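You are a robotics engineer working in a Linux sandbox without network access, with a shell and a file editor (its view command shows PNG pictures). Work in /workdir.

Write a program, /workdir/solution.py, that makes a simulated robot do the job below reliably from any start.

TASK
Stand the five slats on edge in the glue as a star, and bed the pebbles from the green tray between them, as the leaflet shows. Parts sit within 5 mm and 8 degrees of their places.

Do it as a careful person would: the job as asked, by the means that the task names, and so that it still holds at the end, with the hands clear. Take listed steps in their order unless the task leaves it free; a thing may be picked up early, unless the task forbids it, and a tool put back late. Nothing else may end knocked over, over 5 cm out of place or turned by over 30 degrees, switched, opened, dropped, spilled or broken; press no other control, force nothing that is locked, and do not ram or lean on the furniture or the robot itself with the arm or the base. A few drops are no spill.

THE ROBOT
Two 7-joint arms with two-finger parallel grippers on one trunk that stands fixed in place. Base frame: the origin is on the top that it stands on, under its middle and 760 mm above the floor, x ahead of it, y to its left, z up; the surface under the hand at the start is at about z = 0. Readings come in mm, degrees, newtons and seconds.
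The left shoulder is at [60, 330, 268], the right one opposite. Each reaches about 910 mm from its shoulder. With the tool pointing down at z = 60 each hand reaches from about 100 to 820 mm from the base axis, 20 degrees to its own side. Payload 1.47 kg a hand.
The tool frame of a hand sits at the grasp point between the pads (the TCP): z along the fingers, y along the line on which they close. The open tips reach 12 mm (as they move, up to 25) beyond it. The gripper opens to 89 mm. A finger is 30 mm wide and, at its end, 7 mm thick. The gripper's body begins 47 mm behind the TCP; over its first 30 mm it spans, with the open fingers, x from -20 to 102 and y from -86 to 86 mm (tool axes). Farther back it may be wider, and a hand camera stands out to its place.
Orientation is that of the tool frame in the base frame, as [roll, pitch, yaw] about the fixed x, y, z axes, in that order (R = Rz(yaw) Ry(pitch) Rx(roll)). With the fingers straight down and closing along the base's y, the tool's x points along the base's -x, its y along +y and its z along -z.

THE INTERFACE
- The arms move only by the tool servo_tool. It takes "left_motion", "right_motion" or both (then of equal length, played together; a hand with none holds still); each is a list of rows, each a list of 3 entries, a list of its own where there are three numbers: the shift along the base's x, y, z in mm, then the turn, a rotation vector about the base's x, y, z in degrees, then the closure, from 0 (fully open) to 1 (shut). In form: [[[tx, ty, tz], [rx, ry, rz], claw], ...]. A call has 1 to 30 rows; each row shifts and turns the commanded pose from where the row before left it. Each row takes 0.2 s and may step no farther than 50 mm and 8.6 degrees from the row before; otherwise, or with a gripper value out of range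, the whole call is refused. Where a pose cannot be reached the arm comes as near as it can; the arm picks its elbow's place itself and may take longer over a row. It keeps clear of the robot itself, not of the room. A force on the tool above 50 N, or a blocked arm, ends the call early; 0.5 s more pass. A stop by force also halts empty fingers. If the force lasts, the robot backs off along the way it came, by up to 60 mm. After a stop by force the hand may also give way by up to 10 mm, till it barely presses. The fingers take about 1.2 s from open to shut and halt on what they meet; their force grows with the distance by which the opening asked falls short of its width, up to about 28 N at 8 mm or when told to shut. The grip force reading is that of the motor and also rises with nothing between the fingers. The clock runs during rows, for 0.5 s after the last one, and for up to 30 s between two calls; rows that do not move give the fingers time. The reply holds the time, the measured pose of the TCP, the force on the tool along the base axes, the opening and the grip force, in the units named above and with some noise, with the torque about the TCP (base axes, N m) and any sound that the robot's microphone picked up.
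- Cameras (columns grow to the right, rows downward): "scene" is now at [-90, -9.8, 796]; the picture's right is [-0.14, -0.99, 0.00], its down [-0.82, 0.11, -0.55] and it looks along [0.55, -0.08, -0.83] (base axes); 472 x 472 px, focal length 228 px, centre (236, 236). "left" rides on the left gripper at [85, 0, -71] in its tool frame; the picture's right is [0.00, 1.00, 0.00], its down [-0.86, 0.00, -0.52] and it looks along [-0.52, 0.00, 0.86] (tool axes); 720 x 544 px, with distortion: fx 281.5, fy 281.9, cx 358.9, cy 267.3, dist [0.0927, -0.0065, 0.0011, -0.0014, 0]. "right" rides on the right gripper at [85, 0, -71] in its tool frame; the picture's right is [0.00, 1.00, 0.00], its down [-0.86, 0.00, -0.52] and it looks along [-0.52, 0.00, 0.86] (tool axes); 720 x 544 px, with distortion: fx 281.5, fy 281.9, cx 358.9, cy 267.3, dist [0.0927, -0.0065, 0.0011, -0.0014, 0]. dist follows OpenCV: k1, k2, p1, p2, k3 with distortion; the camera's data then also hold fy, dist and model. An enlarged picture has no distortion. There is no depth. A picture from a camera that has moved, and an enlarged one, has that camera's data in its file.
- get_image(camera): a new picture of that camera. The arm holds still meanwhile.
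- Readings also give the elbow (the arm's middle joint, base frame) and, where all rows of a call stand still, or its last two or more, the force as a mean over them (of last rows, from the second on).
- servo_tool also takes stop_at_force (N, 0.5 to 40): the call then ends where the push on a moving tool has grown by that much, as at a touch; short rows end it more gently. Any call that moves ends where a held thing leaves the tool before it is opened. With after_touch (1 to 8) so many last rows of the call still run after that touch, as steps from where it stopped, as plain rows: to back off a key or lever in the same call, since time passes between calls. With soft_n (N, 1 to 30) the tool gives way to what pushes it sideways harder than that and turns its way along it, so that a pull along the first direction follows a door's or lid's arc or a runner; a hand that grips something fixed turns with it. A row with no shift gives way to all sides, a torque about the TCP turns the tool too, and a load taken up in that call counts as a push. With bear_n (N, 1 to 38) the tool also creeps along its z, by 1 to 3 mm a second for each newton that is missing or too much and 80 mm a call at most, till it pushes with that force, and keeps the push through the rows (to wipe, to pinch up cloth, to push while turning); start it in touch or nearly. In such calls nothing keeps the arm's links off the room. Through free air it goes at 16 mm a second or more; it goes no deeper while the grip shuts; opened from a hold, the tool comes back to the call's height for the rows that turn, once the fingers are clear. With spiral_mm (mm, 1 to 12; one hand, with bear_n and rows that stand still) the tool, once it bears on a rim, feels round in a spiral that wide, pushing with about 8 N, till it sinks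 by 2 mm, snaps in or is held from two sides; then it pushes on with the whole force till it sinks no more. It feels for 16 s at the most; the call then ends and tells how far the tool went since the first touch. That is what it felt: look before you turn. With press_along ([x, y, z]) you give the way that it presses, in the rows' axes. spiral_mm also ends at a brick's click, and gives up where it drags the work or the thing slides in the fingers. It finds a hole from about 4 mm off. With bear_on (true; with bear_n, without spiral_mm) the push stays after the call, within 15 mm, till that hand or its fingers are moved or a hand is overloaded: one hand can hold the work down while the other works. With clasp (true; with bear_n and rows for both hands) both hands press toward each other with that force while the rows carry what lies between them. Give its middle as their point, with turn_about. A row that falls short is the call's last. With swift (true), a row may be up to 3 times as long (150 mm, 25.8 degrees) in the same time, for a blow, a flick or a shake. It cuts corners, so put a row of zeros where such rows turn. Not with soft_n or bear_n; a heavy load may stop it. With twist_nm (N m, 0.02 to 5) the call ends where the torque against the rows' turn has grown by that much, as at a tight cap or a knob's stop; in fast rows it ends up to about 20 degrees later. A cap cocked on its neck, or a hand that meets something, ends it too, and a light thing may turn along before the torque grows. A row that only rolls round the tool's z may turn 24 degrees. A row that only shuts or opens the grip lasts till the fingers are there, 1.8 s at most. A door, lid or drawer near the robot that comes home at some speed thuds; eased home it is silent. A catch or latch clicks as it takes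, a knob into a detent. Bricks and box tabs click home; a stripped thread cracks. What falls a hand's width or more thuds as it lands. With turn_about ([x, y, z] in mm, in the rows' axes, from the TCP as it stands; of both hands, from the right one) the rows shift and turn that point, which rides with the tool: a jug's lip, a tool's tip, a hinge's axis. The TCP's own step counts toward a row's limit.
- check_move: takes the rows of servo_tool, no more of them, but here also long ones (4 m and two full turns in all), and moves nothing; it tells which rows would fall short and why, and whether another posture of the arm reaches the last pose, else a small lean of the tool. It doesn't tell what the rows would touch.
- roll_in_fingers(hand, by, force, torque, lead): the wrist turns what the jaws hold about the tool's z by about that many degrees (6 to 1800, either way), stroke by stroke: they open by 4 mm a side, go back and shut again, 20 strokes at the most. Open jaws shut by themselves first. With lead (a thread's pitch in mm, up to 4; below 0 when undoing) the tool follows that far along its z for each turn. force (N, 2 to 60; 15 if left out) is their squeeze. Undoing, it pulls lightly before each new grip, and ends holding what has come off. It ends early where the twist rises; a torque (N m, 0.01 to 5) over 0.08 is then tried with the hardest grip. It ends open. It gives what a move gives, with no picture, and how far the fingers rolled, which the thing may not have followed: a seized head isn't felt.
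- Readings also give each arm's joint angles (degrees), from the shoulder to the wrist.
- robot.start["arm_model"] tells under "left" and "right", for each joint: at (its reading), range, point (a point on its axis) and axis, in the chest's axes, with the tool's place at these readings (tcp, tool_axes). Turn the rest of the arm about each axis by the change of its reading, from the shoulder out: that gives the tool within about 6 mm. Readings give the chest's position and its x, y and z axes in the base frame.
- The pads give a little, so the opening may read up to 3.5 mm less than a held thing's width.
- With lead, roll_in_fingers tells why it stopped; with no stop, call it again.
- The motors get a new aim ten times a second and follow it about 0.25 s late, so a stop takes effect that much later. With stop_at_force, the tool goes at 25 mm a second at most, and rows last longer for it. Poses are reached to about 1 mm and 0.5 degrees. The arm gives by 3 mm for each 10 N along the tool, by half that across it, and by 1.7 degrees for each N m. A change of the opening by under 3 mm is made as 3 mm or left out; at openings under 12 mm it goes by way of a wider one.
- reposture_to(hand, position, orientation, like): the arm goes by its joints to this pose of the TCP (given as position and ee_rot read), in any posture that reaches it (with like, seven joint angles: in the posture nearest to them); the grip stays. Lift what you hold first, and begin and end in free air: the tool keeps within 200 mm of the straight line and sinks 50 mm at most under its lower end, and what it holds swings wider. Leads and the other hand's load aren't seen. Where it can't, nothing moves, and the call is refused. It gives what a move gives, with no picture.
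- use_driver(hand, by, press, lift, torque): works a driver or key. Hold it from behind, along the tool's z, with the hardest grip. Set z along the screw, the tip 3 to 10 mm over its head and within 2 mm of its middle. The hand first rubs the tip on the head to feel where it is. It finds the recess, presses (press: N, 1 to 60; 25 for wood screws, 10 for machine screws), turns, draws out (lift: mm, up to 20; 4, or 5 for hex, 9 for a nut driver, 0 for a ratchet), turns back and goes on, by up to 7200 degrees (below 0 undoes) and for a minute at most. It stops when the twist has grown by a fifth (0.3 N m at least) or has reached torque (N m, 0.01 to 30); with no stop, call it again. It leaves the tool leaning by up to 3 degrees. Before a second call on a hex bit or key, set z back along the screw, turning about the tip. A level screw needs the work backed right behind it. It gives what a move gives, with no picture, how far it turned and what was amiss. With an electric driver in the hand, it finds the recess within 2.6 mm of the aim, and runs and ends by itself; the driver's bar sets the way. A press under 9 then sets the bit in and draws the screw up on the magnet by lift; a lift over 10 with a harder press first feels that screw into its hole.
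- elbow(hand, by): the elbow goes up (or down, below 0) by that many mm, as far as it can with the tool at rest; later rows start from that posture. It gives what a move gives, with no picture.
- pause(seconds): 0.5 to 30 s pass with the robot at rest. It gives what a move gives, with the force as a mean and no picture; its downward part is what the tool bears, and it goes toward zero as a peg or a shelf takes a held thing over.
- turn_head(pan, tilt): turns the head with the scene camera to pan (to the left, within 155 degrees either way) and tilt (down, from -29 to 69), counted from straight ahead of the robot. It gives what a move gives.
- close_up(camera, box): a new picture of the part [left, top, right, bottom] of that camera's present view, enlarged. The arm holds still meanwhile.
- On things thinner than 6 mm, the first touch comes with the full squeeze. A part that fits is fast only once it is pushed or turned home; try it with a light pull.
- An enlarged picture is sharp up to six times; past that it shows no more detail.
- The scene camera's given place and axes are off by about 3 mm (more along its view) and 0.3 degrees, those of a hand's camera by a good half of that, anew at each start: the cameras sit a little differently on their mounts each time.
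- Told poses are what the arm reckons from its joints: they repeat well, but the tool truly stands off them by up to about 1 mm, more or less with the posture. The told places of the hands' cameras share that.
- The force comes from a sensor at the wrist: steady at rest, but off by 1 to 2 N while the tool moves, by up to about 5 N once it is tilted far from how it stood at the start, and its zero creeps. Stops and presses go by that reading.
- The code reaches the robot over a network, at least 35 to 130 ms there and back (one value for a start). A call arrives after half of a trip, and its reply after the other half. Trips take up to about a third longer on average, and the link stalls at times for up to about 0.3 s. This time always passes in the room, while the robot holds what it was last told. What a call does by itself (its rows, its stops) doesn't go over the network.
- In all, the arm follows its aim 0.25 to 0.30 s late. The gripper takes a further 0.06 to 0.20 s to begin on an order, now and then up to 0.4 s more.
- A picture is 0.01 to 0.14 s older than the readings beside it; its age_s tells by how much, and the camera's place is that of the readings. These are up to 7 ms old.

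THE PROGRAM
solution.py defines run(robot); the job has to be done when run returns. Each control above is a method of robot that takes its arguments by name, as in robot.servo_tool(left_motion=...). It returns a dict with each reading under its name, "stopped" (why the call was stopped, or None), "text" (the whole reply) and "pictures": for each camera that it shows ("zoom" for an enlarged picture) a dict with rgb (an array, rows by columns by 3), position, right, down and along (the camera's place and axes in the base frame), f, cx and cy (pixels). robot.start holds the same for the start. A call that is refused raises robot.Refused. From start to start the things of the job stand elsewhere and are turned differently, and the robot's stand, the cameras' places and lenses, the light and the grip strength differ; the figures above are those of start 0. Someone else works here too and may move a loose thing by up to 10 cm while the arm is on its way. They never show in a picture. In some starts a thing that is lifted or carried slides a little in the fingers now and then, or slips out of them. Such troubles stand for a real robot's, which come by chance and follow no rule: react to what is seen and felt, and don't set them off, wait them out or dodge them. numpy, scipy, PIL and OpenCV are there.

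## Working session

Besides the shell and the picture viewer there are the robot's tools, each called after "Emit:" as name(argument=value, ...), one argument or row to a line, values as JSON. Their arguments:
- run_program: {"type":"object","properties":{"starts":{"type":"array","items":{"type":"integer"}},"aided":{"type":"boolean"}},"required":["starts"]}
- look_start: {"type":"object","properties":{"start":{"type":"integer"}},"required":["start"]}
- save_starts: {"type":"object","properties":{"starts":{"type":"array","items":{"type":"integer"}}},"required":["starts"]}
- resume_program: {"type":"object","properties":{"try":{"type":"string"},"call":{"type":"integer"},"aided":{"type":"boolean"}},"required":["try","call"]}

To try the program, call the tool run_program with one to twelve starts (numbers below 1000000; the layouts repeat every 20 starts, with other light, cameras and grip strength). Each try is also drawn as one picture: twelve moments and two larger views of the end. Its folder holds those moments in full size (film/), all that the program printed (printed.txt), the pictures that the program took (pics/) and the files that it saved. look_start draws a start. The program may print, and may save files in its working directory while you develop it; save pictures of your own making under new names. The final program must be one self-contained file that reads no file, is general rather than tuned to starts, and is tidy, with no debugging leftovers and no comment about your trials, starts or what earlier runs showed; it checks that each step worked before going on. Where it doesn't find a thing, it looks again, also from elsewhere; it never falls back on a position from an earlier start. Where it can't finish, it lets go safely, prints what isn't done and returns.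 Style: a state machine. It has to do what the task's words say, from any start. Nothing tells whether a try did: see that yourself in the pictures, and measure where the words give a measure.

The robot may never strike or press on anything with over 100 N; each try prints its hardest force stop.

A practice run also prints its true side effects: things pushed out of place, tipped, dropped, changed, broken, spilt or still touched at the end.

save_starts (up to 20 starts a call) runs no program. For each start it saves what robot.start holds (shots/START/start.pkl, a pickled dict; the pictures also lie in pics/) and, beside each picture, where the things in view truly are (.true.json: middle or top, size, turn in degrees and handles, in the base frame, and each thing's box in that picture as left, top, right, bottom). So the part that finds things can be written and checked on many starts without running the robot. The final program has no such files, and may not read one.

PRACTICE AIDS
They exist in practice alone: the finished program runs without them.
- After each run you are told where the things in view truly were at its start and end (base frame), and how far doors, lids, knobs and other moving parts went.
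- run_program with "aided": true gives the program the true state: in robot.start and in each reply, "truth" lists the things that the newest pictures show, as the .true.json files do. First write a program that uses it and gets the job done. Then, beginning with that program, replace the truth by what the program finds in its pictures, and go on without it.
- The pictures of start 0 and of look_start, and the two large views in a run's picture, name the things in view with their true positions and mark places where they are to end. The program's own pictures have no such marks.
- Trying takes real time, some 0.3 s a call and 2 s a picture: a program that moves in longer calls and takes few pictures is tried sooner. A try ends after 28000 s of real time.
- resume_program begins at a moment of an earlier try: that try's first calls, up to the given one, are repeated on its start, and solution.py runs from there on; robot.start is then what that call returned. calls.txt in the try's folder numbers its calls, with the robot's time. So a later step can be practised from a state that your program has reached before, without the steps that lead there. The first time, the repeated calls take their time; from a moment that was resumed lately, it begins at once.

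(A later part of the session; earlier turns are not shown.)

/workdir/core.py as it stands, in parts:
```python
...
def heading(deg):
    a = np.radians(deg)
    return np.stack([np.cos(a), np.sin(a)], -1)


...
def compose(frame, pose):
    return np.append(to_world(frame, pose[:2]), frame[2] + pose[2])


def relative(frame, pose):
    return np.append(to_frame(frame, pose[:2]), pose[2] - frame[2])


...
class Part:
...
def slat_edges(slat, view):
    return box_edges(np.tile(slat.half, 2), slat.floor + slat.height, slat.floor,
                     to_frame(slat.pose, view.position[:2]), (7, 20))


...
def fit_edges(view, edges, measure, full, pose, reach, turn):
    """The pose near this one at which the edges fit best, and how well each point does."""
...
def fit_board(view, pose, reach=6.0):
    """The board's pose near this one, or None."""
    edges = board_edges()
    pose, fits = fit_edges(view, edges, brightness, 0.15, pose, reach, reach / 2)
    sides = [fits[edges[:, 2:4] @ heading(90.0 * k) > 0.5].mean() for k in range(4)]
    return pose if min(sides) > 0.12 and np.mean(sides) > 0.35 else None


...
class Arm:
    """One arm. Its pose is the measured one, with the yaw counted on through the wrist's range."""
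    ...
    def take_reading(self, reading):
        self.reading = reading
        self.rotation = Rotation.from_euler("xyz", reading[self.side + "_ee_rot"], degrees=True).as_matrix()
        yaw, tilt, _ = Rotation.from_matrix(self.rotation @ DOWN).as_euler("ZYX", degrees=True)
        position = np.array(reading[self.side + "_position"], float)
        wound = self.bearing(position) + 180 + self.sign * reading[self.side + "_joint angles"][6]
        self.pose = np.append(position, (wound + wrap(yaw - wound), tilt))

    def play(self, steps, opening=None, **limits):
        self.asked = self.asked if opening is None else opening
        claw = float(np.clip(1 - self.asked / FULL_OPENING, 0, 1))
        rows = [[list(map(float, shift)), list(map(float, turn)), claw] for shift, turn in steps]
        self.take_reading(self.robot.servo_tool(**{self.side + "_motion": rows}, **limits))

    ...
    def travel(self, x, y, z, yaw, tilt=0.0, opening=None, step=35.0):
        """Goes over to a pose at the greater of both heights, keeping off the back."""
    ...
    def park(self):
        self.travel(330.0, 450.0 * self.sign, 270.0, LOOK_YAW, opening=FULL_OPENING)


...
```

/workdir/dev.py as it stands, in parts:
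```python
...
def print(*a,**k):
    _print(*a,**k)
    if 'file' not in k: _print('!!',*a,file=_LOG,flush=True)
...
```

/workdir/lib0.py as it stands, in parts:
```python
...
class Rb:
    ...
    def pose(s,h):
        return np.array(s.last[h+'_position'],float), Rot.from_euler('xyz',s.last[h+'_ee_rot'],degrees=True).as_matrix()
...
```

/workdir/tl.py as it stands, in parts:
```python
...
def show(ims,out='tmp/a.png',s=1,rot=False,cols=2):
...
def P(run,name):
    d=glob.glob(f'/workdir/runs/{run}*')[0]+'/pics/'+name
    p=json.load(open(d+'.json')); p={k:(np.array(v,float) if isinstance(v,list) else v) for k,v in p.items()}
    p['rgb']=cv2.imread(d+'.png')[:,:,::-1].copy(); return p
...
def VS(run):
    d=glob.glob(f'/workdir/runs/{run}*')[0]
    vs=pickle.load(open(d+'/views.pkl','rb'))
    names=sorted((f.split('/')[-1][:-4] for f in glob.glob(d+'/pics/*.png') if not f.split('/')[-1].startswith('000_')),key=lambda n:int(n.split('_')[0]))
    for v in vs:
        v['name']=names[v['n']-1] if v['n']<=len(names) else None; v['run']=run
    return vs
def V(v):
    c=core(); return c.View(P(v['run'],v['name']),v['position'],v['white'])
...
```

View /workdir/tmp/a.png

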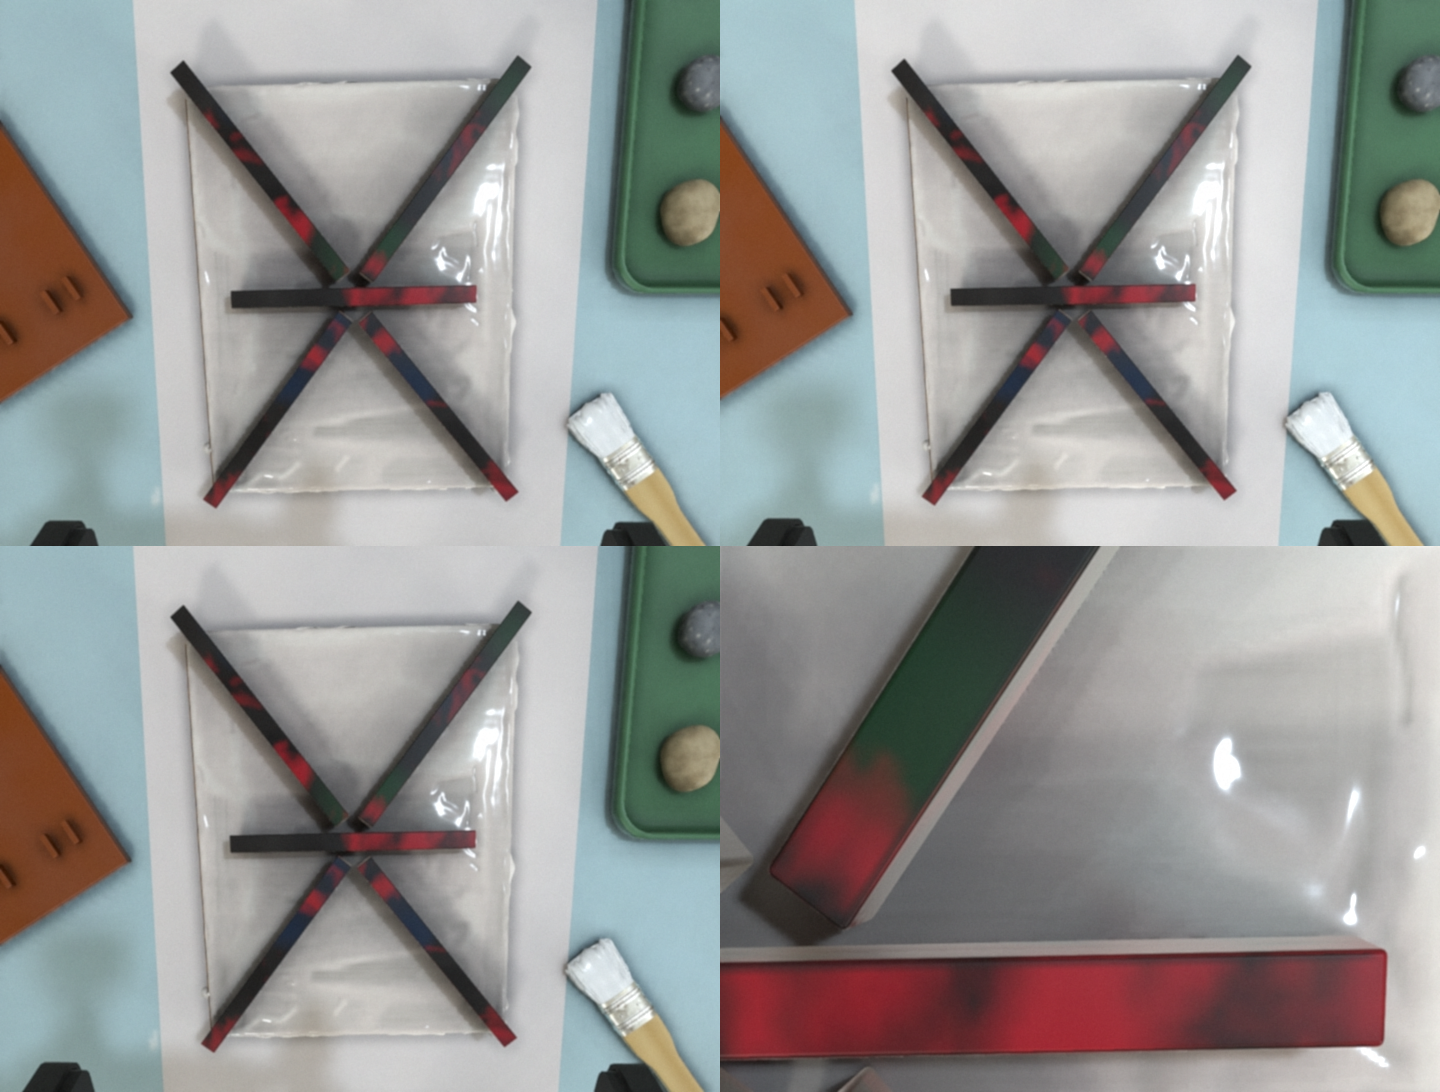

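```bash
cd /workdir; grep -n -A100 "red \[" runs/011_start2/log.txt | grep -v "review\|slat \[" | cut -c1-220 | head -80
```

```text
264:658 t1509 p261 find (1.7) red [503.7, -253.5, -6.0] 4.0 True of 14 [truth d [0.3, -0.5] z 13.0 dyaw 1 tilt 0]
265-658 t1509 p261 plan (1.4) grasp [6.8, -1.6, 350.0] w 24.0 4.5 4.0 cost 0.2 to [42.6, 0.0, 0.0] shift [-0.0, -1.0] room 1.5
266-      sink to 47.8 False z 47.1 off [0.1, -0.2, 0.4] F [0.0, 0.2, -0.3] op 32.0
267-      sink to 33.8 False z 33.4 off [-0.3, 0.8, -0.2] F [0.0, 0.0, -0.3] op 32.0
268-666 t1528 p262 pick (0.2) [509.2, -255.0, 75.8, 343.8, -0.2] op 23.6 j [-38.0, 17.0, 48.0, 131.0, -20.0, 40.0, -140.0] el [176.0, -372.0, 539.0] [503.2, -253.1, -6.0]
269-      register [-0.55, -0.77, -0.14]
270-669 t1532 p263 carry (0.1) [407.2, -48.4, 76.1, 351.6, 0.0] op 23.6 j [-16.0, 17.0, 55.0, 132.0, -22.0, 40.0, -116.0] el [182.0, -320.0, 539.0] 
271-      sink to 41.1 True z 53.1 off [0.2, 0.3, -0.1] F [0.0, 0.1, 0.0] op 23.6
272-670 t1535 p263 set_down (0.0) [406.9, -47.6, 53.1, 351.1, 0.0] op 23.6 j [-12.0, 21.0, 51.0, 132.0, -27.0, 37.0, -112.0] el [201.0, -319.0, 530.0] 
273-!! SET_DOWN: the red part came to rest 15.0 mm off the height meant
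274-      sink to 36.8 False z 37.2 off [-0.0, 0.9, 0.1] F [0.1, 0.0, -0.5] op 23.6
275-      sink to 30.8 True z 33.8 off [-0.0, -0.2, -0.4] F [0.0, 0.0, 0.0] op 23.6
276-677 t1550 p263 recover (0.0) [509.3, -256.0, 75.5, 343.6, -0.1] op 26.4 j [-37.0, 16.0, 47.0, 131.0, -19.0, 40.0, -141.0] el [176.0, -370.0, 539.0] 
278:687 t1568 p268 find (1.7) red [503.5, -253.4, -6.5] 4.0 True of 13 [truth d [0.5, -0.6] z 13.0 dyaw 0 tilt 0]
279-687 t1568 p268 plan (0.7) grasp [-12.0, 0.6, 355.0] w 24.0 4.5 4.0 cost 1.0 to [-42.6, 0.0, 0.0] shift [-0.9, -0.5] room 1.6
280-      sink to 47.8 False z 47.6 off [0.8, 0.3, -0.3] F [-0.1, -0.2, -0.4] op 31.6
281-      sink to 33.8 False z 33.7 off [-0.0, 0.9, -0.3] F [0.1, -0.2, -0.5] op 31.6
282-695 t1585 p269 pick (0.1) [490.7, -250.9, 75.9, 348.7, 0.0] op 24.0 j [-44.0, 14.0, 54.0, 134.0, -19.0, 39.0, -145.0] el [164.0, -371.0, 544.0] [503.3, -253.2, -6.5]
283-      register [-0.56, -1.83, -0.22]
284-698 t1590 p270 carry (0.1) [301.7, -47.7, 76.6, 356.1, -0.2] op 23.6 j [-26.0, -10.0, 78.0, 148.0, 17.0, 36.0, -139.0] el [45.0, -265.0, 558.0] 
285-      sink to 41.1 False z 40.2 off [-0.4, -0.4, -0.4] F [0.1, -0.4, -0.8] op 23.6
286-      sink to 35.1 True z 37.7 off [0.7, 0.3, 0.1] F [0.0, 0.1, 0.1] op 23.6
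287-703 t1600 p270 set_down (0.0) [301.1, -47.6, 76.1, 356.1, -0.2] op 26.9 j [-25.0, -10.0, 76.0, 148.0, 18.0, 35.0, -140.0] el [45.0, -266.0, 558.0] 
289:       red [-42.6, 0.0, 0.0] err [-0.4, -1.8, 0.9] 1.8 up True ex True [truth d [0.5, -1.2] z 17.0 dyaw 0 tilt 0]
290:711 t1617 p274 find (1.3) red [449.4, -402.5, 4.0] 4.0 True of 13 [truth d [0.6, -0.5] z 13.0 dyaw 0 tilt 0]
291-711 t1617 p274 plan (0.2) grasp [-0.1, -7.0, 270.0] w 28.6 4.5 4.0 cost 0.5 to [42.6, 0.0, 0.0] shift [0.5, -0.9] room 0.8
292-      sink to 47.8 False z 48.4 off [0.2, -0.1, -0.1] F [-0.3, -0.5, -0.6] op 36.0
293-      sink to 33.8 False z 33.2 off [-0.5, 0.2, 0.1] F [0.0, -0.2, -0.4] op 36.0
294-719 t1632 p275 pick (0.1) [448.9, -408.3, 76.3, 274.1, -0.1] op 27.5 j [-51.0, 2.0, 39.0, 143.0, -2.0, 35.0, -104.0] el [118.0, -349.0, 559.0] [448.9, -401.7, 4.0]
295-      register [-0.76, 0.26, -0.07]
296-722 t1638 p276 carry (0.2) [400.1, -51.3, 75.6, 271.3, -0.3] op 27.5 j [-17.0, 16.0, 56.0, 133.0, -21.0, 40.0, -36.0] el [178.0, -320.0, 541.0] 
297-      sink to 41.1 True z 54.8 off [0.2, -0.3, -0.2] F [-0.5, 0.2, 0.3] op 27.5
298-723 t1641 p276 set_down (0.0) [400.1, -52.4, 54.8, 270.8, 0.2] op 27.5 j [-14.0, 19.0, 52.0, 134.0, -26.0, 36.0, -33.0] el [192.0, -320.0, 535.0] 
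299-!! SET_DOWN: the red part came to rest 16.7 mm off the height meant
300-      sink to 36.8 False z 36.1 off [-0.1, 0.2, 0.0] F [-0.2, 0.0, -0.8] op 27.5
301-      sink to 30.8 True z 33.4 off [0.1, 0.5, 0.0] F [-0.4, -0.3, -0.1] op 27.5
302-730 t1657 p276 recover (0.0) [449.7, -408.4, 76.0, 274.0, -0.3] op 31.6 j [-53.0, 2.0, 41.0, 144.0, -3.0, 35.0, -103.0] el [118.0, -350.0, 559.0] 
304:736 t1669 p279 find (1.5) red [448.5, -402.2, 4.0] 4.0 True of 13 [truth d [0.5, -0.8] z 13.0 dyaw 0 tilt 0]
305-736 t1669 p279 plan (0.2) grasp [-0.1, -7.0, 270.0] w 28.7 4.5 4.0 cost 0.5 to [42.6, 0.0, 0.0] shift [0.5, -0.9] room 0.9
306-      sink to 47.8 False z 47.4 off [0.7, -0.2, 0.1] F [-0.3, -0.1, -0.7] op 36.7
307-      sink to 33.8 False z 34.1 off [-0.5, 0.3, 0.1] F [0.0, 0.0, -0.2] op 36.7
308-744 t1684 p280 pick (0.1) [447.7, -408.6, 76.1, 274.0, 0.0] op 27.5 j [-61.0, 2.0, 49.0, 144.0, -3.0, 35.0, -104.0] el [117.0, -350.0, 560.0] [448.0, -401.6, 4.0]
309-      register [-0.66, 0.1, -0.09]
310-747 t1690 p281 carry (0.2) [400.5, -51.2, 76.6, 270.6, -0.2] op 27.5 j [-20.0, 17.0, 60.0, 134.0, -24.0, 40.0, -34.0] el [181.0, -326.0, 540.0] 
311-      sink to 41.1 True z 54.5 off [0.1, 0.0, -0.2] F [-0.2, -0.1, 0.1] op 27.5
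312-748 t1693 p281 set_down (0.0) [400.4, -51.6, 54.5, 270.6, -0.1] op 27.5 j [-17.0, 21.0, 55.0, 133.0, -28.0, 38.0, -31.0] el [200.0, -327.0, 531.0] 
313-!! SET_DOWN: the red part came to rest 16.4 mm off the height meant
314-      sink to 36.8 False z 35.9 off [0.2, 0.5, 0.0] F [-0.1, -0.2, -0.5] op 27.5
315-      sink to 30.8 True z 34.1 off [-0.0, -0.9, 0.0] F [-0.1, -0.1, 0.2] op 27.5
316-755 t1708 p281 recover (0.0) [448.3, -409.0, 76.2, 274.0, -0.2] op 31.3 j [-62.0, 3.0, 50.0, 143.0, -4.0, 35.0, -102.0] el [118.0, -352.0, 559.0] 
318:761 t1721 p284 find (1.6) red [447.5, -403.6, 4.5] 4.0 True of 12 [truth d [0.5, -0.4] z 13.0 dyaw 0 tilt 0]
319-761 t1721 p284 plan (0.4) grasp [-0.8, -7.0, 265.0] w 28.8 4.5 4.0 cost 0.3 to [42.6, 0.0, 0.0] shift [1.0, -1.7] room 0.9
320-      sink to 47.8 False z 48.0 off [-0.1, -0.4, 0.3] F [-0.4, -0.2, -0.3] op 37.6
321-      sink to 33.8 False z 33.8 off [-0.2, 0.3, -0.2] F [0.0, -0.5, -0.4] op 37.6
322-769 t1736 p285 pick (0.2) [446.4, -409.6, 75.1, 269.3, 0.2] op 27.5 j [-72.0, 3.0, 60.0, 144.0, -5.0, 35.0, -98.0] el [116.0, -357.0, 559.0] [447.0, -403.1, 4.5]
323-      register [-0.43, 0.47, -0.15]
324-772 t1742 p286 carry (0.1) [400.0, -51.4, 76.2, 266.0, -0.2] op 27.5 j [-77.0, -20.0, 116.0, 133.0, 27.0, 41.0, -66.0] el [78.0, -201.0, 536.0] 
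325-      sink to 41.1 True z 54.5 off [0.8, -0.6, -0.3] F [-0.2, -0.3, 0.0] op 27.5
326-773 t1745 p286 set_down (0.0) [401.0, -51.9, 54.5, 265.5, 0.4] op 27.5 j [-82.0, -23.0, 121.0, 133.0, 33.0, 39.0, -70.0] el [84.0, -185.0, 527.0] 
327-!! SET_DOWN: the red part came to rest 16.4 mm off the height meant
328-      sink to 36.8 False z 36.3 off [-0.2, 0.6, -0.2] F [-0.1, -0.4, -0.8] op 27.5
329-      sink to 30.8 True z 34.0 off [0.4, -0.0, 0.3] F [0.0, -0.4, -0.2] op 27.5
330-780 t1760 p286 recover (0.0) [446.5, -409.7, 75.4, 269.8, 0.0] op 31.3 j [-75.0, 3.0, 63.0, 144.0, -5.0, 35.0, -97.0] el [116.0, -358.0, 559.0] 
332:788 t1776 p290 find (2.2) red [446.9, -404.4, 5.5] 4.0 True of 13 [truth d [0.1, -0.6] z 13.0 dyaw 0 tilt 0]
333-788 t1776 p290 plan (8.7) grasp [-0.4, 0.1, 260.0] w 28.8 4.5 4.0 cost 0.0 to TRAY shift [449.5, -361.6, 46.1] room 39.9
334-      sink to 47.8 False z 47.2 off [-0.5, -0.2, -0.1] F [-0.1, -0.3, -0.7] op 36.4
335-      sink to 33.8 False z 34.0 off [0.3, -0.0, 0.0] F [-0.1, 0.0, -0.3] op 36.4
336-796 t1800 p291 pick (0.1) [446.5, -404.1, 76.2, 265.5, 0.0] op 27.5 j [-57.0, 2.0, 46.0, 144.0, -2.0, 35.0, -94.0] el [117.0, -348.0, 560.0] [446.4, -403.8, 5.5]
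337-797 t1802 p291 carry (0.0) [448.5, -360.9, 75.7, 306.2, -0.1] op 27.5 j [-52.0, 1.0, 48.0, 145.0, -1.0, 34.0, -130.0] el [115.0, -337.0, 561.0] 
338-      sink to 36.8 False z 37.5 off [0.1, -0.5, 0.0] F [0.1, -0.5, -0.5] op 27.5
339-      sink to 30.8 True z 34.0 off [0.4, -0.1, 0.1] F [0.0, -0.5, -0.3] op 27.5
340-802 t1813 p291 set_down (0.0) [449.5, -361.7, 75.9, 306.2, 0.1] op 31.6 j [-52.0, 1.0, 47.0, 144.0, -2.0, 35.0, -130.0] el [116.0, -339.0, 560.0] 
341:806 t1820 p293 find (1.4) red [449.4, -362.3, 47.0] 4.0 True of 13 [truth d [0.6, 0.3] z 13.0 dyaw 0 tilt 0]
342-806 t1820 p293 plan (1.0) grasp [9.8, -2.1, 350.0] w 23.9 4.5 4.0 cost 0.3 to [42.6, 0.0, 0.0] shift [-0.0, 0.0] room 3.1
343-      sink to 47.8 False z 47.8 off [0.4, 0.8, 0.3] F [-0.1, -0.3, -0.5] op 32.0
344-      sink to 33.8 False z 34.6 off [-0.1, -0.4, -0.2] F [-0.1, -0.3, -0.4] op 32.0
345-814 t1838 p294 pick (0.1) [457.2, -356.5, 76.5, 36.8, -0.0] op 23.1 j [-97.0, -67.0, 87.0, 137.0, 72.0, 75.0, 91.0] el [147.0, -71.0, 387.0] [449.2, -362.3, 47.0]
346-      register [-0.09, -0.53, 0.02]
347-818 t1849 p295 carry (0.1) [410.8, -44.8, 75.1, 351.2, 0.0] op 23.1 j [-79.0, -24.0, 117.0, 130.0, 31.0, 43.0, -155.0] el [78.0, -184.0, 527.0] 
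348-      sink to 41.1 False z 42.3 off [0.2, -0.1, 0.1] F [0.1, -0.2, -0.4] op 23.1
```

```bash
cd /workdir; sed -n 348,440p runs/011_start2/log.txt | grep -v "slat \[\|sink" | cut -c1-200 | head -50; python3 -c "
from tl import *
vs=VS('011')
d={v['n']:v for v in vs}
for n in range(295,320): print(n,d[n]['name'],d[n]['state'],d[n]['pose'].round())
"
```

```text
823 t1859 p295 set_down (0.0) [410.5, -45.0, 76.1, 351.2, 0.1] op 26.4 j [-78.0, -24.0, 117.0, 130.0, 31.0, 43.0, -155.0] el [78.0, -185.0, 527.0] 
829 t1872 p298 review (3.2) board [357.82, -43.16, 1.0] white [127.0, 120.0, 116.0] n 8
       red [42.6, 0.0, 0.0] err [0.6, -0.0, 0.5] 0.6 up True ex True [truth d [-0.1, -0.6] z 17.0 dyaw -0 tilt 0]
833 t1879 p300 find (1.9) tan [396.5, -201.1, 4.0] 4.0 True of 12 [truth d [-0.5, 0.1] z 12.0 dyaw 0 tilt 0]
833 t1879 p300 plan (1.3) grasp [0.2, 7.0, 85.0] w 28.9 4.5 4.0 cost 0.2 to [75.2, 19.8, -110.0] shift [-0.0, 0.0] room 1.0
841 t1895 p301 pick (0.1) [395.8, -193.9, 75.7, 89.0, -0.1] op 28.1 j [-65.0, -60.0, 85.0, 144.0, 68.0, 69.0, 65.0] el [0.0, -81.0, 420.0] [396.7, -201.9, 4.0]
      register [-0.56, -0.43, 0.01]
845 t1904 p302 carry (0.2) [438.9, -25.7, 76.6, 335.9, 0.0] op 28.1 j [-87.0, -28.0, 124.0, 123.0, 33.0, 46.0, -140.0] el [96.0, -166.0, 514.0] 
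850 t1915 p302 set_down (0.0) [438.1, -25.1, 75.9, 336.4, 0.0] op 31.6 j [-87.0, -28.0, 123.0, 123.0, 33.0, 46.0, -141.0] el [95.0, -166.0, 514.0] 
854 t1924 p304 review (2.6) board [357.78, -43.43, 1.04] white [129.0, 122.0, 118.0] n 9
       tan [75.2, 19.8, -110.0] err [-1.7, 1.0, 14.0] 2.0 up True ex True [truth d [2.1, -0.7] z 17.0 dyaw -13 tilt 0]
854 t1924 p304 find (0.0) tan [430.9, -21.3, -95.0] 8.3 True of 11 [truth d [2.1, -0.7] z 17.0 dyaw -13 tilt 0]
854 t1924 p304 plan (0.5) grasp [1.3, 9.9, 80.0] w 30.7 4.5 4.0 cost 0.7 to [75.2, 19.8, -110.0] shift [0.0, 0.0] room 1.6
862 t1941 p305 pick (0.1) [440.8, -24.6, 76.2, 345.1, 0.0] op 28.1 j [-84.0, -31.0, 120.0, 122.0, 37.0, 48.0, -152.0] el [89.0, -153.0, 506.0] [431.1, -22.1, -95.0]
      register [-0.46, 0.03, -0.14]
865 t1944 p306 carry (0.1) [441.8, -27.3, 76.5, 331.1, 0.0] op 28.1 j [-83.0, -33.0, 118.0, 122.0, 39.0, 49.0, -140.0] el [84.0, -147.0, 502.0] 
870 t1954 p306 set_down (0.0) [440.5, -26.8, 76.0, 331.1, -0.4] op 32.8 j [-82.0, -33.0, 117.0, 122.0, 39.0, 48.0, -140.0] el [82.0, -147.0, 502.0] 
874 t1964 p308 review (2.9) board [358.18, -43.34, 0.98] white [115.0, 109.0, 105.0] n 9
       tan [75.2, 19.8, -110.0] err [-1.6, 0.7, 1.5] 1.7 up True ex True [truth d [1.6, -1.4] z 17.0 dyaw -16 tilt 0]
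878 t1972 p310 find (1.1) tan [395.5, -302.4, -11.0] 4.0 True of 11 [truth d [-0.5, 0.4] z 12.0 dyaw 1 tilt 0]
878 t1972 p310 plan (0.8) grasp [1.3, -9.9, 280.0] w 28.4 4.5 4.0 cost 0.8 to [-75.2, 19.8, -70.0] shift [0.0, 0.0] room 2.1
886 t1987 p311 pick (0.1) [395.0, -311.6, 75.4, 268.9, -0.2] op 27.5 j [-43.0, -13.0, 49.0, 155.0, 17.0, 35.0, -98.0] el [64.0, -279.0, 561.0] [395.2, -302.4, -11.0]
      register None
888 t1991 p312 carry (0.1) [273.8, -30.0, 75.3, 211.2, -0.2] op 27.5 j [-30.0, -33.0, 87.0, 146.0, 47.0, 48.0, -12.0] el [-49.0, -205.0, 516.0] 
!! CARRY: the board is no longer where it was
895 t2006 p312 recover (0.0) [394.6, -312.2, 76.6, 268.7, 0.2] op 30.8 j [-40.0, -13.0, 46.0, 155.0, 16.0, 35.0, -98.0] el [63.0, -283.0, 562.0] 
899 t2013 p314 review (1.7) board [357.72, -43.36, 1.02] white [118.0, 112.0, 108.0] n 8
903 t2020 p316 find (1.1) tan [394.9, -303.3, -11.0] 4.0 True of 10 [truth d [0.1, 0.3] z 12.0 dyaw 0 tilt 0]
903 t2020 p316 plan (0.9) grasp [1.3, -9.9, 280.0] w 28.5 4.5 4.0 cost 0.8 to [-75.2, 19.8, -70.0] shift [0.0, 0.0] room 2.2
911 t2036 p317 pick (0.1) [394.5, -313.2, 76.2, 269.2, 0.1] op 27.5 j [-42.0, -13.0, 47.0, 155.0, 17.0, 35.0, -99.0] el [63.0, -281.0, 562.0] [394.9, -302.9, -11.0]
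      register None
913 t2040 p318 carry (0.2) [273.2, -29.9, 75.7, 211.0, 0.1] op 27.5 j [-30.0, -32.0, 87.0, 146.0, 46.0, 47.0, -10.0] el [-46.0, -209.0, 519.0] 
!! CARRY: the board is no longer where it was
920 t2055 p318 recover (0.0) [394.2, -312.2, 76.2, 269.0, 0.1] op 30.4 j [-39.0, -12.0, 44.0, 155.0, 15.0, 35.0, -97.0] el [63.0, -285.0, 562.0] 
924 t2064 p320 review (3.1) board [357.85, -43.47, 1.04] white [120.0, 114.0, 110.0] n 9
928 t2071 p322 find (1.7) tan [395.2, -302.8, -11.5] 4.0 True of 11 [truth d [-0.2, 0.8] z 12.0 dyaw 0 tilt 0]
928 t2071 p322 plan (0.9) grasp [1.3, -9.9, 280.0] w 28.5 4.5 4.0 cost 0.8 to [-75.2, 19.8, -70.0] shift [0.0, -0.0] room 2.1
936 t2087 p323 pick (0.1) [394.5, -311.9, 76.4, 268.5, -0.3] op 27.5 j [-45.0, -14.0, 51.0, 155.0, 18.0, 35.0, -98.0] el [62.0, -275.0, 560.0] [395.1, -302.4, -11.5]
      register None
938 t2090 p324 carry (0.1) [273.1, -30.0, 74.9, 211.1, 0.0] op 27.5 j [-30.0, -34.0, 87.0, 146.0, 49.0, 48.0, -12.0] el [-55.0, -202.0, 511.0] 
!! CARRY: the board is no longer where it was
945 t2106 p324 recover (0.0) [395.0, -311.7, 76.7, 268.4, 0.2] op 31.6 j [-42.0, -13.0, 47.0, 155.0, 17.0, 35.0, -98.0] el [62.0, -280.0, 561.0] 
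947 t2110 p325 review (2.3) board [357.79, -43.37, 1.01] white [125.0, 118.0, 114.0] n 9
951 t2119 p327 find (1.7) tan [395.6, -302.0, -12.0] 4.0 True of 11 [truth d [-0.6, 1.0] z 12.0 dyaw 0 tilt 0]
951 t2119 p327 plan (1.2) grasp [1.3, -9.9, 280.0] w 28.4 4.5 4.0 cost 0.8 to [-75.2, 19.8, -70.0] shift [0.0, -0.0] room 2.1
959 t2135 p328 pick (0.1) [394.8, -312.2, 76.6, 267.9, -0.2] op 27.5 j [-49.0, -15.0, 55.0, 155.0, 21.0, 36.0, -100.0] el [62.0, -267.0, 559.0] [395.6, -301.9, -12.0]
      register None
961 t2138 p329 carry (0.2) [273.9, -30.7, 75.3, 211.3, -0.1] op 27.5 j [-31.0, -38.0, 87.0, 145.0, 52.0, 51.0, -15.0] el [-66.0, -193.0, 500.0] 
!! CARRY: the board is no longer where it was
968 t2154 p329 recover (0.0) [394.6, -310.8, 77.0, 267.8, -0.1] op 30.4 j [-46.0, -14.0, 52.0, 155.0, 20.0, 36.0, -99.0] el [61.0, -271.0, 560.0] 
295 883_right carry [410. -45.  77. 351.   0.]
296 891_zoom review [302. -42. 214. 180.  20.]
297 893_zoom review [327. -43. 123. 180.   8.]
298 895_zoom review [306. -45. 123. 180.   8.]
299 897_zoom find [ 394. -302.  238.  180.   20.]
300 899_zoom find [ 322. -200.  123.  180.    8.]
301 901_zoom pick [ 396. -194.   76.   89.    0.]
302 910_right carry [439. -24.  76. 336.   0.]
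303 918_zoom review [302. -44. 215. 180.  20.]
304 920_zoom review [356. -21. 123. 180.   8.]
305 922_zoom pick [440. -23.  76. 345.   0.]
306 931_right carry [442. -26.  76. 331.   0.]
307 939_zoom review [303. -43. 214. 180.  20.]
308 941_zoom review [357. -22. 124. 180.   8.]
309 943_zoom find [ 394. -302.  238.  180.   20.]
310 945_zoom find [ 320. -302.  123.  180.    8.]
311 947_zoom pick [ 396. -312.   76.  269.    0.]
312 955_right carry [274. -30.  75. 211.  -0.]
313 964_zoom review [302. -44. 214. 180.  20.]
314 966_zoom review [306. -44. 124. 180.   8.]
315 968_zoom find [ 394. -302.  239.  180.   20.]
316 970_zoom find [ 321. -302.  123.  180.    8.]
317 972_zoom pick [ 394. -313.   76.  269.   -0.]
318 980_right carry [273. -30.  76. 211.   0.]
319 990_zoom review [302. -44. 214. 180.  20.]
```

```bash
cd /workdir; python3 -c "
from tl import *
show([P('011',n)['rgb'] for n in ['939_zoom','941_zoom','910_right','955_right','883_right','920_zoom']],s=0.9)
"
```

```text
(no output)
```

View /workdir/tmp/a.png

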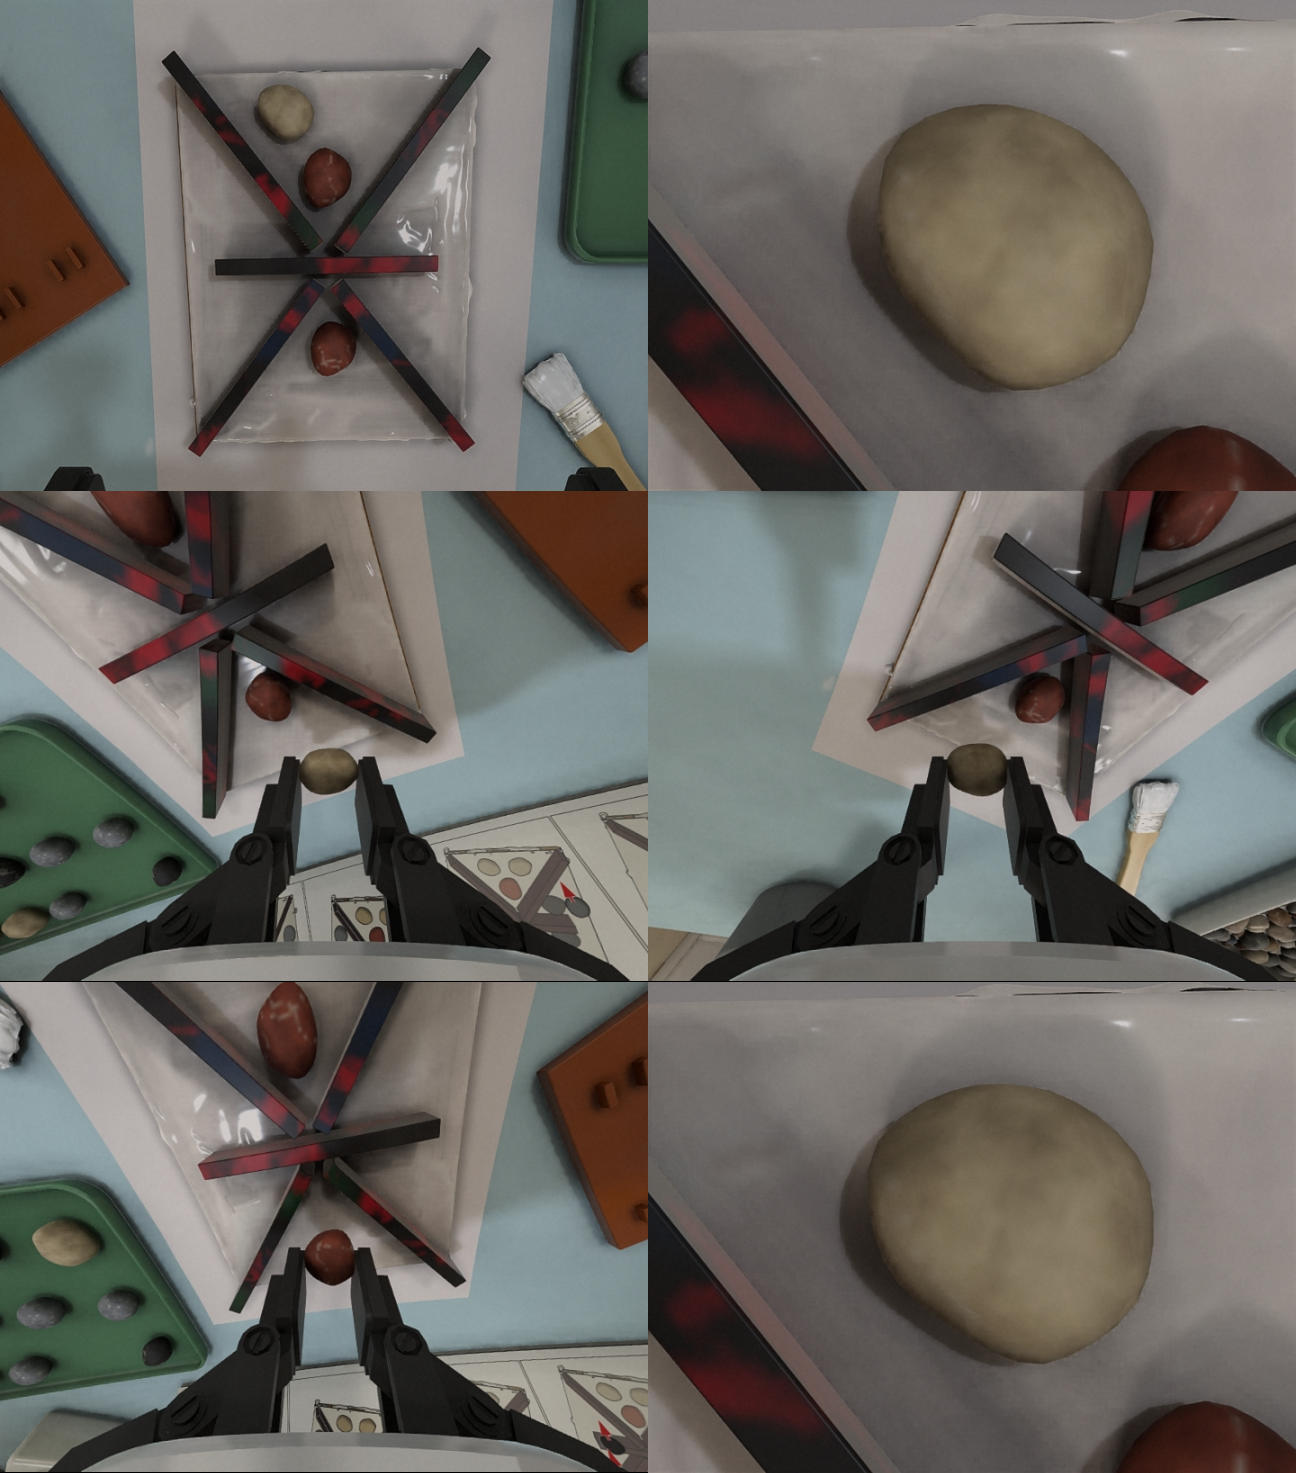

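```bash
cd /workdir; cp core.py solution.py; cat >> solution.py <<'EOF'

def run(robot):
    L=Arm(robot,'left'); R=Arm(robot,'right')
    def P(a,t): print(t,a.reading['time'],a.pose.round(1).tolist(),np.round(a.reading[a.side+'_joint angles']).astype(int).tolist(),np.round(a.reading[a.side+'_elbow']).astype(int).tolist())
    print({k:[(j['range']) for j in v] if isinstance(v,list) else [j['range'] for j in v['joints']] if 'joints' in v else v.keys() for k,v in robot.start['arm_model'].items() if k=='left'})
    R.park()
    def roll(a,by,step):
        n=int(np.ceil(abs(by)/step)); z=a.rotation[:,2]
        a.play([(np.zeros(3),-z*by/n)]*n)
    L.travel(330,200,90,180); P(L,'start')
    for by in (-150,150,150,-150):
        roll(L,by,23); P(L,f'roll {by}')
    L.travel(330,200,90,30); P(L,'travel yaw 30')
    L.travel(400,-80,90,143); P(L,'travel')
    L.travel(330,200,90,211); P(L,'travel')
    L.travel(400,-80,90,30); P(L,'travel')
    L.travel(330,200,90,30); P(L,'travel')
    r=robot.elbow(hand='left',by=200); L.take_reading(r); P(L,'elbow'); print(r['text'][:200])
    r=robot.elbow(hand='left',by=200); L.take_reading(r); P(L,'elbow'); print(r['text'][:200])
    for i in range(3):
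        L.travel(400,-80,90,30); P(L,'shift only')
        roll(L,150,23); P(L,'roll')
        L.travel(330,200,90,180); P(L,'shift only')
        roll(L,-150,23); P(L,'roll')
EOF
```

```text
(no output)
```

Emit:
run_program(
  starts=[2],
  aided=true,
)

```text
start 2: the program ran to its end; ended at 73 s after 25 calls; force stops 0; side effects: none; picture: runs/012_start2/film.png
truly, at the start (base frame, mm): painted slat middle [308.0, 251.0, 19.0], turned -58.0 degrees; painted slat middle [329.0, 217.0, 19.0], turned -58.0 degrees; painted slat middle [350.0, 183.0, 19.0], turned -58.0 degrees; painted slat middle [371.0, 149.0, 19.0], turned -58.0 degrees; painted slat middle [392.0, 115.0, 19.0], turned -58.0 degrees; oval pebble middle [504.0, -254.0, 13.0], turned -5.0 degrees; oval pebble middle [450.0, -403.0, 13.0], turned 4.0 degrees; oval pebble middle [509.0, -402.0, 12.0], turned -11.0 degrees; oval pebble middle [395.0, -302.0, 12.0], turned -10.0 degrees; oval pebble middle [509.0, -350.0, 12.0], turned -10.0 degrees; oval pebble middle [396.0, -201.0, 12.0], turned 4.0 degrees; oval pebble middle [507.0, -202.0, 12.0], turned -23.0 degrees; oval pebble middle [393.0, -253.0, 12.0], turned -20.0 degrees; oval pebble middle [396.0, -403.0, 12.0], turned -15.0 degrees; oval pebble middle [449.0, -303.0, 12.0], turned 12.0 degrees; oval pebble middle [448.0, -253.0, 12.0], turned 16.0 degrees
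truly, at the end (base frame, mm): painted slat middle [308.0, 251.0, 19.0], turned -58.0 degrees; painted slat middle [329.0, 217.0, 19.0], turned -58.0 degrees; painted slat middle [350.0, 183.0, 19.0], turned -58.0 degrees; painted slat middle [371.0, 149.0, 19.0], turned -58.0 degrees; painted slat middle [392.0, 115.0, 19.0], turned -58.0 degrees; oval pebble middle [504.0, -254.0, 13.0], turned -5.0 degrees; oval pebble middle [450.0, -403.0, 13.0], turned 4.0 degrees; oval pebble middle [509.0, -402.0, 12.0], turned -11.0 degrees; oval pebble middle [395.0, -302.0, 12.0], turned -10.0 degrees; oval pebble middle [509.0, -350.0, 12.0], turned -10.0 degrees; oval pebble middle [396.0, -201.0, 12.0], turned 4.0 degrees; oval pebble middle [507.0, -202.0, 12.0], turned -23.0 degrees; oval pebble middle [393.0, -253.0, 12.0], turned -20.0 degrees; oval pebble middle [396.0, -403.0, 12.0], turned -15.0 degrees; oval pebble middle [449.0, -303.0, 12.0], turned 12.0 degrees; oval pebble middle [448.0, -253.0, 12.0], turned 16.0 degrees
 -19, -6, 162, -3, 37, -122] [22, 359, 562]
roll 150 16.4 [329.4, 199.7, 90.8, 180.2, 0.3] [8, -20, 20, 162, 12, 38, 17] [2, 320, 560]
roll 150 18.5 [329.2, 199.9, 90.3, 330.4, -0.7] [-19, -28, 49, 161, 32, 42, 152] [-28, 258, 543]
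roll -150 20.6 [329.0, 199.2, 90.3, 179.9, 0.4] [8, -21, 20, 162, 12, 37, 17] [1, 320, 560]
travel yaw 30 25.5 [331.2, 199.4, 89.9, 30.0, 0.2] [32, -19, -7, 162, -3, 37, -122] [25, 360, 562]
travel 29.6 [400.3, -79.5, 90.0, 143.2, -0.2] [45, 22, 5, 112, -2, 46, 15] [168, 214, 520]
travel 32.3 [329.5, 200.5, 90.1, 210.7, 0.1] [30, -19, -5, 162, -3, 37, 59] [21, 358, 562]
travel 38.0 [401.2, -80.1, 89.8, 30.0, 0.1] [44, 22, 7, 112, -4, 46, -97] [170, 216, 520]
travel 40.9 [329.7, 199.7, 90.3, 30.1, 0.1] [28, -19, -3, 162, -1, 37, -123] [20, 354, 562]
elbow 41.9 [329.8, 199.3, 90.3, 30.1, 0.1] [28, -19, -3, 162, -1, 38, -123] [21, 354, 562]
time: 41.9
left_position: [329.8, 199.3, 90.3]
left_ee_rot: [-180.0, -0.1, -149.9]
left_force: [-0.3, -0.1, 0.0]
left_wrist_torque: [0.03, -0.05, 0.0]
left_opening: 88.7
left_grip_force: 0.0
left_join
elbow 42.9 [329.8, 199.3, 90.3, 30.1, 0.1] [28, -19, -3, 162, -1, 38, -123] [21, 354, 562]
time: 42.9
left_position: [329.8, 199.3, 90.3]
left_ee_rot: [-180.0, -0.1, -149.9]
left_force: [-0.1, -0.1, -0.1]
left_wrist_torque: [0.02, -0.02, 0.0]
left_opening: 88.7
left_grip_force: 0.2
left_joi
shift only 45.7 [400.4, -79.8, 89.1, 30.1, -0.2] [44, 22, 7, 113, -4, 46, -97] [169, 216, 520]
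roll 47.8 [401.2, -79.3, 89.5, 180.5, 0.1] [66, 23, -16, 112, 9, 46, 45] [140, 191, 519]
shift only 50.7 [329.1, 199.8, 90.2, 179.8, 0.2] [51, -21, -28, 162, -16, 38, 38] [39, 395, 558]
roll 52.8 [328.7, 199.6, 90.3, 29.3, -0.4] [78, -32, -57, 160, -39, 46, -96] [76, 467, 532]
shift only 55.7 [400.1, -80.0, 89.9, 30.2, 0.2] [95, 32, -50, 111, 32, 52, -121] [83, 142, 497]
roll 57.8 [400.6, -80.6, 90.6, 180.5, 0.0] [110, 51, -73, 108, 55, 66, 16] [26, 89, 439]
shift only 60.7 [330.0, 200.4, 89.3, 179.7, -0.2] [141, 45, -111, 158, 52, 56, -14] [-59, 171, 490]
roll 63.0 [330.4, 200.6, 89.1, 29.5, 0.2] [159, 27, -129, 160, 32, 43, -149] [-24, 255, 543]
shift only 65.9 [399.5, -80.8, 89.8, 30.2, 0.0] [97, 33, -52, 111, 33, 52, -122] [78, 138, 495]
roll 68.1 [399.4, -80.4, 90.3, 180.3, 0.2] [111, 52, -74, 109, 56, 66, 15] [22, 87, 435]
shift only 71.0 [329.7, 200.5, 89.9, 179.8, -0.1] [140, 46, -110, 157, 54, 57, -14] [-62, 165, 484]
roll 73.1 [330.1, 200.5, 89.7, 29.5, 0.0] [160, 27, -131, 160, 31, 42, -148] [-24, 258, 544]
```

```bash
cd /workdir; cat > t2.py <<'EOF'
from tl import *
import core as c, time
vs=VS('011')
ov=[v for v in vs if v['state']=='review' and v['pose'][2]>200]
print(len(ov))
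def dark(col): return -np.log(col.min(-1)+0.06)
for v in ov[5::12]:
    view=V(v); b=c.fit_board(view,v['ctx']['board'])
    out=[]
    for k,pose in enumerate([p for kind,ps in c.LEAFLET if kind=='slat' for p in ps]):
        pose=np.array(pose)+np.append(np.sign(pose[:2])*c.SLAT_EASE,0)
        for up in (True,False):
            s=c.Part('slat',c.compose(b,pose),c.GLUE_Z,upright=up)
            e=c.slat_edges(s,view)
            p,f=c.fit_edges(view,e,dark,0.5,s.pose,6,4)
            sides=[f[e[:,2:4]@c.heading(90.*k)>.5].mean() for k in range(4)]
            if up: out.append(f"{np.round(c.relative(b,p)-pose,1)} {np.round(sides,2)}")
            else: out[-1]+=f" flat {np.round(sides,2)}"
    print(v['name'],v['side'],b.round(1)); print('\n'.join(out))
EOF
python3 t2.py
```

```text
111
142_zoom left [357.9 -46.9   1.2]
[0.3 1.  0.1] [0.97 0.49 0.92 0.63] flat [ 0.17  0.61  0.51 -0.03]
[ 1.2  0.5 -0.4] [0.99 0.72 0.34 0.94] flat [0.02 0.02 0.43 0.93]
[-0.  -0.   0.3] [0.27 0.62 0.97 0.95] flat [-0.26  0.78  0.43  0.06]
[-3.5  3.2 -0.3] [0.   0.32 0.83 0.85] flat [0.05 0.83 0.31 0.06]
[-0.   0.4  0.6] [0.32 0.81 0.98 0.91] flat [-0.09  0.05  0.39  0.91]
289_zoom left [357.9 -47.1   1.2]
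[0.4 1.  0. ] [0.97 0.5  0.92 0.62] flat [ 0.16  0.62  0.51 -0.04]
[ 1.3  0.5 -0.4] [0.99 0.73 0.33 0.94] flat [0.06 0.02 0.42 0.94]
[-0.1  0.   0.3] [0.32 0.6  0.97 0.95] flat [-0.25  0.79  0.42  0.06]
[-3.2  2.9 -0.3] [0.01 0.37 0.78 0.85] flat [0.06 0.83 0.32 0.06]
[-0.1  0.3  0.5] [0.3  0.8  0.98 0.91] flat [-0.05  0.06  0.4   0.91]
379_zoom left [358.1 -47.    1.2]
[0.2 1.  0. ] [0.97 0.51 0.92 0.64] flat [ 0.18  0.61  0.5  -0.01]
[ 1.2  0.5 -0.4] [0.99 0.72 0.3  0.94] flat [0.01 0.03 0.47 0.94]
[-0.1 -0.   0.3] [0.28 0.62 0.97 0.96] flat [-0.26  0.79  0.43  0.05]
[-3.5  3.1 -0.4] [0.01 0.37 0.85 0.86] flat [0.03 0.84 0.32 0.08]
[-0.1  0.4  0.5] [0.31 0.82 0.98 0.91] flat [-0.06  0.06  0.4   0.92]
444_zoom right [357.8 -45.5   1.3]
[ 0.3  0.6 -0.2] [0.97 0.52 0.93 0.59] flat [0.2  0.69 0.58 0.03]
[ 1.1 -0.1 -0.8] [0.99 0.7  0.29 0.95] flat [0.06 0.   0.54 0.95]
[ 0.3 -0.5  0.4] [0.16 0.57 0.99 0.96] flat [0.03 0.78 0.07 0.06]
[-4.3  3.1 -0.3] [-0.01  0.08  0.77  0.86] flat [ 0.42  0.79 -0.2   0.08]
[0.  0.3 0.5] [0.29 0.82 0.99 0.92] flat [-0.06  0.05  0.44  0.92]
505_zoom right [357.5 -45.4   1.3]
[ 0.2  0.6 -0. ] [0.97 0.51 0.93 0.59] flat [ 0.16  0.61  0.55 -0.03]
[ 1.  -0.2 -0.7] [0.99 0.7  0.25 0.95] flat [ 0.09 -0.02  0.41  0.95]
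[ 0.3 -0.5  0.2] [0.09 0.54 0.99 0.96] flat [ 0.07 -0.02  0.15  0.94]
[-3.8  2.7 -0.4] [-0.02  0.07  0.82  0.86] flat [0.1  0.86 0.31 0.03]
[0.1 0.3 0.3] [0.26 0.8  0.99 0.91] flat [-0.03  0.05  0.43  0.92]
558_zoom right [357.8 -45.6   1.4]
[ 0.3  0.8 -0.2] [0.96 0.55 0.93 0.61] flat [0.17 0.55 0.54 0.07]
[ 1.1 -0.  -0.8] [0.99 0.71 0.39 0.95] flat [ 0.06 -0.01  0.41  0.95]
[ 0.3 -0.4  0.2] [0.13 0.53 0.98 0.96] flat [ 0.01 -0.04  0.16  0.94]
[-3.8  2.6 -0.4] [-0.01  0.05  0.9   0.86] flat [0.07 0.86 0.35 0.03]
[-0.1  0.4  0.3] [0.27 0.82 0.99 0.92] flat [0.01 0.05 0.43 0.92]
620_zoom right [357.4 -45.6   1.4]
[ 0.4  0.7 -0.2] [0.97 0.55 0.94 0.6 ] flat [0.24 0.48 0.54 0.11]
[ 1.  -0.1 -0.7] [1.   0.73 0.36 0.95] flat [ 0.12 -0.    0.42  0.95]
[ 0.1 -0.6 -0.2] [0.31 0.47 0.98 0.97] flat [-0.03 -0.03  0.18  0.93]
[-3.8  2.8 -0.4] [-0.03  0.05  0.86  0.86] flat [0.09 0.87 0.35 0.03]
[-0.   0.4  0.4] [0.33 0.83 0.99 0.92] flat [-0.04  0.05  0.43  0.92]
674_zoom right [357.8 -45.5   1.3]
[ 0.2  0.6 -0.1] [0.97 0.52 0.94 0.61] flat [0.19 0.66 0.58 0.06]
[ 1.  -0.2 -0.7] [0.99 0.71 0.29 0.95] flat [ 0.1  -0.01  0.34  0.95]
[ 0.  -0.7 -0.1] [0.41 0.5  0.99 0.97] flat [-0.18  0.82  0.43  0.07]
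[-4.   2.9 -0.4] [-0.02  0.05  0.87  0.85] flat [0.09 0.87 0.38 0.06]
[0.  0.3 0.4] [0.22 0.8  0.99 0.93] flat [-0.03  0.05  0.42  0.93]
847_zoom right [358.2 -43.3   1.1]
[ 0.3  0.7 -0.1] [0.97 0.52 0.93 0.59] flat [ 0.23  0.67  0.6  -0.01]
[ 1.1  0.2 -0.5] [0.99 0.71 0.4  0.95] flat [0.12 0.01 0.53 0.95]
[ 0.1 -0.5  0.2] [0.16 0.55 0.99 0.95] flat [-0.25 -0.02  0.47  0.95]
[-3.7  2.8 -0.2] [0.01 0.04 0.88 0.86] flat [0.12 0.86 0.35 0.04]
[0.1 0.3 0.4] [0.2  0.55 0.99 0.92] flat [0.07 0.15 0.43 0.93]
```

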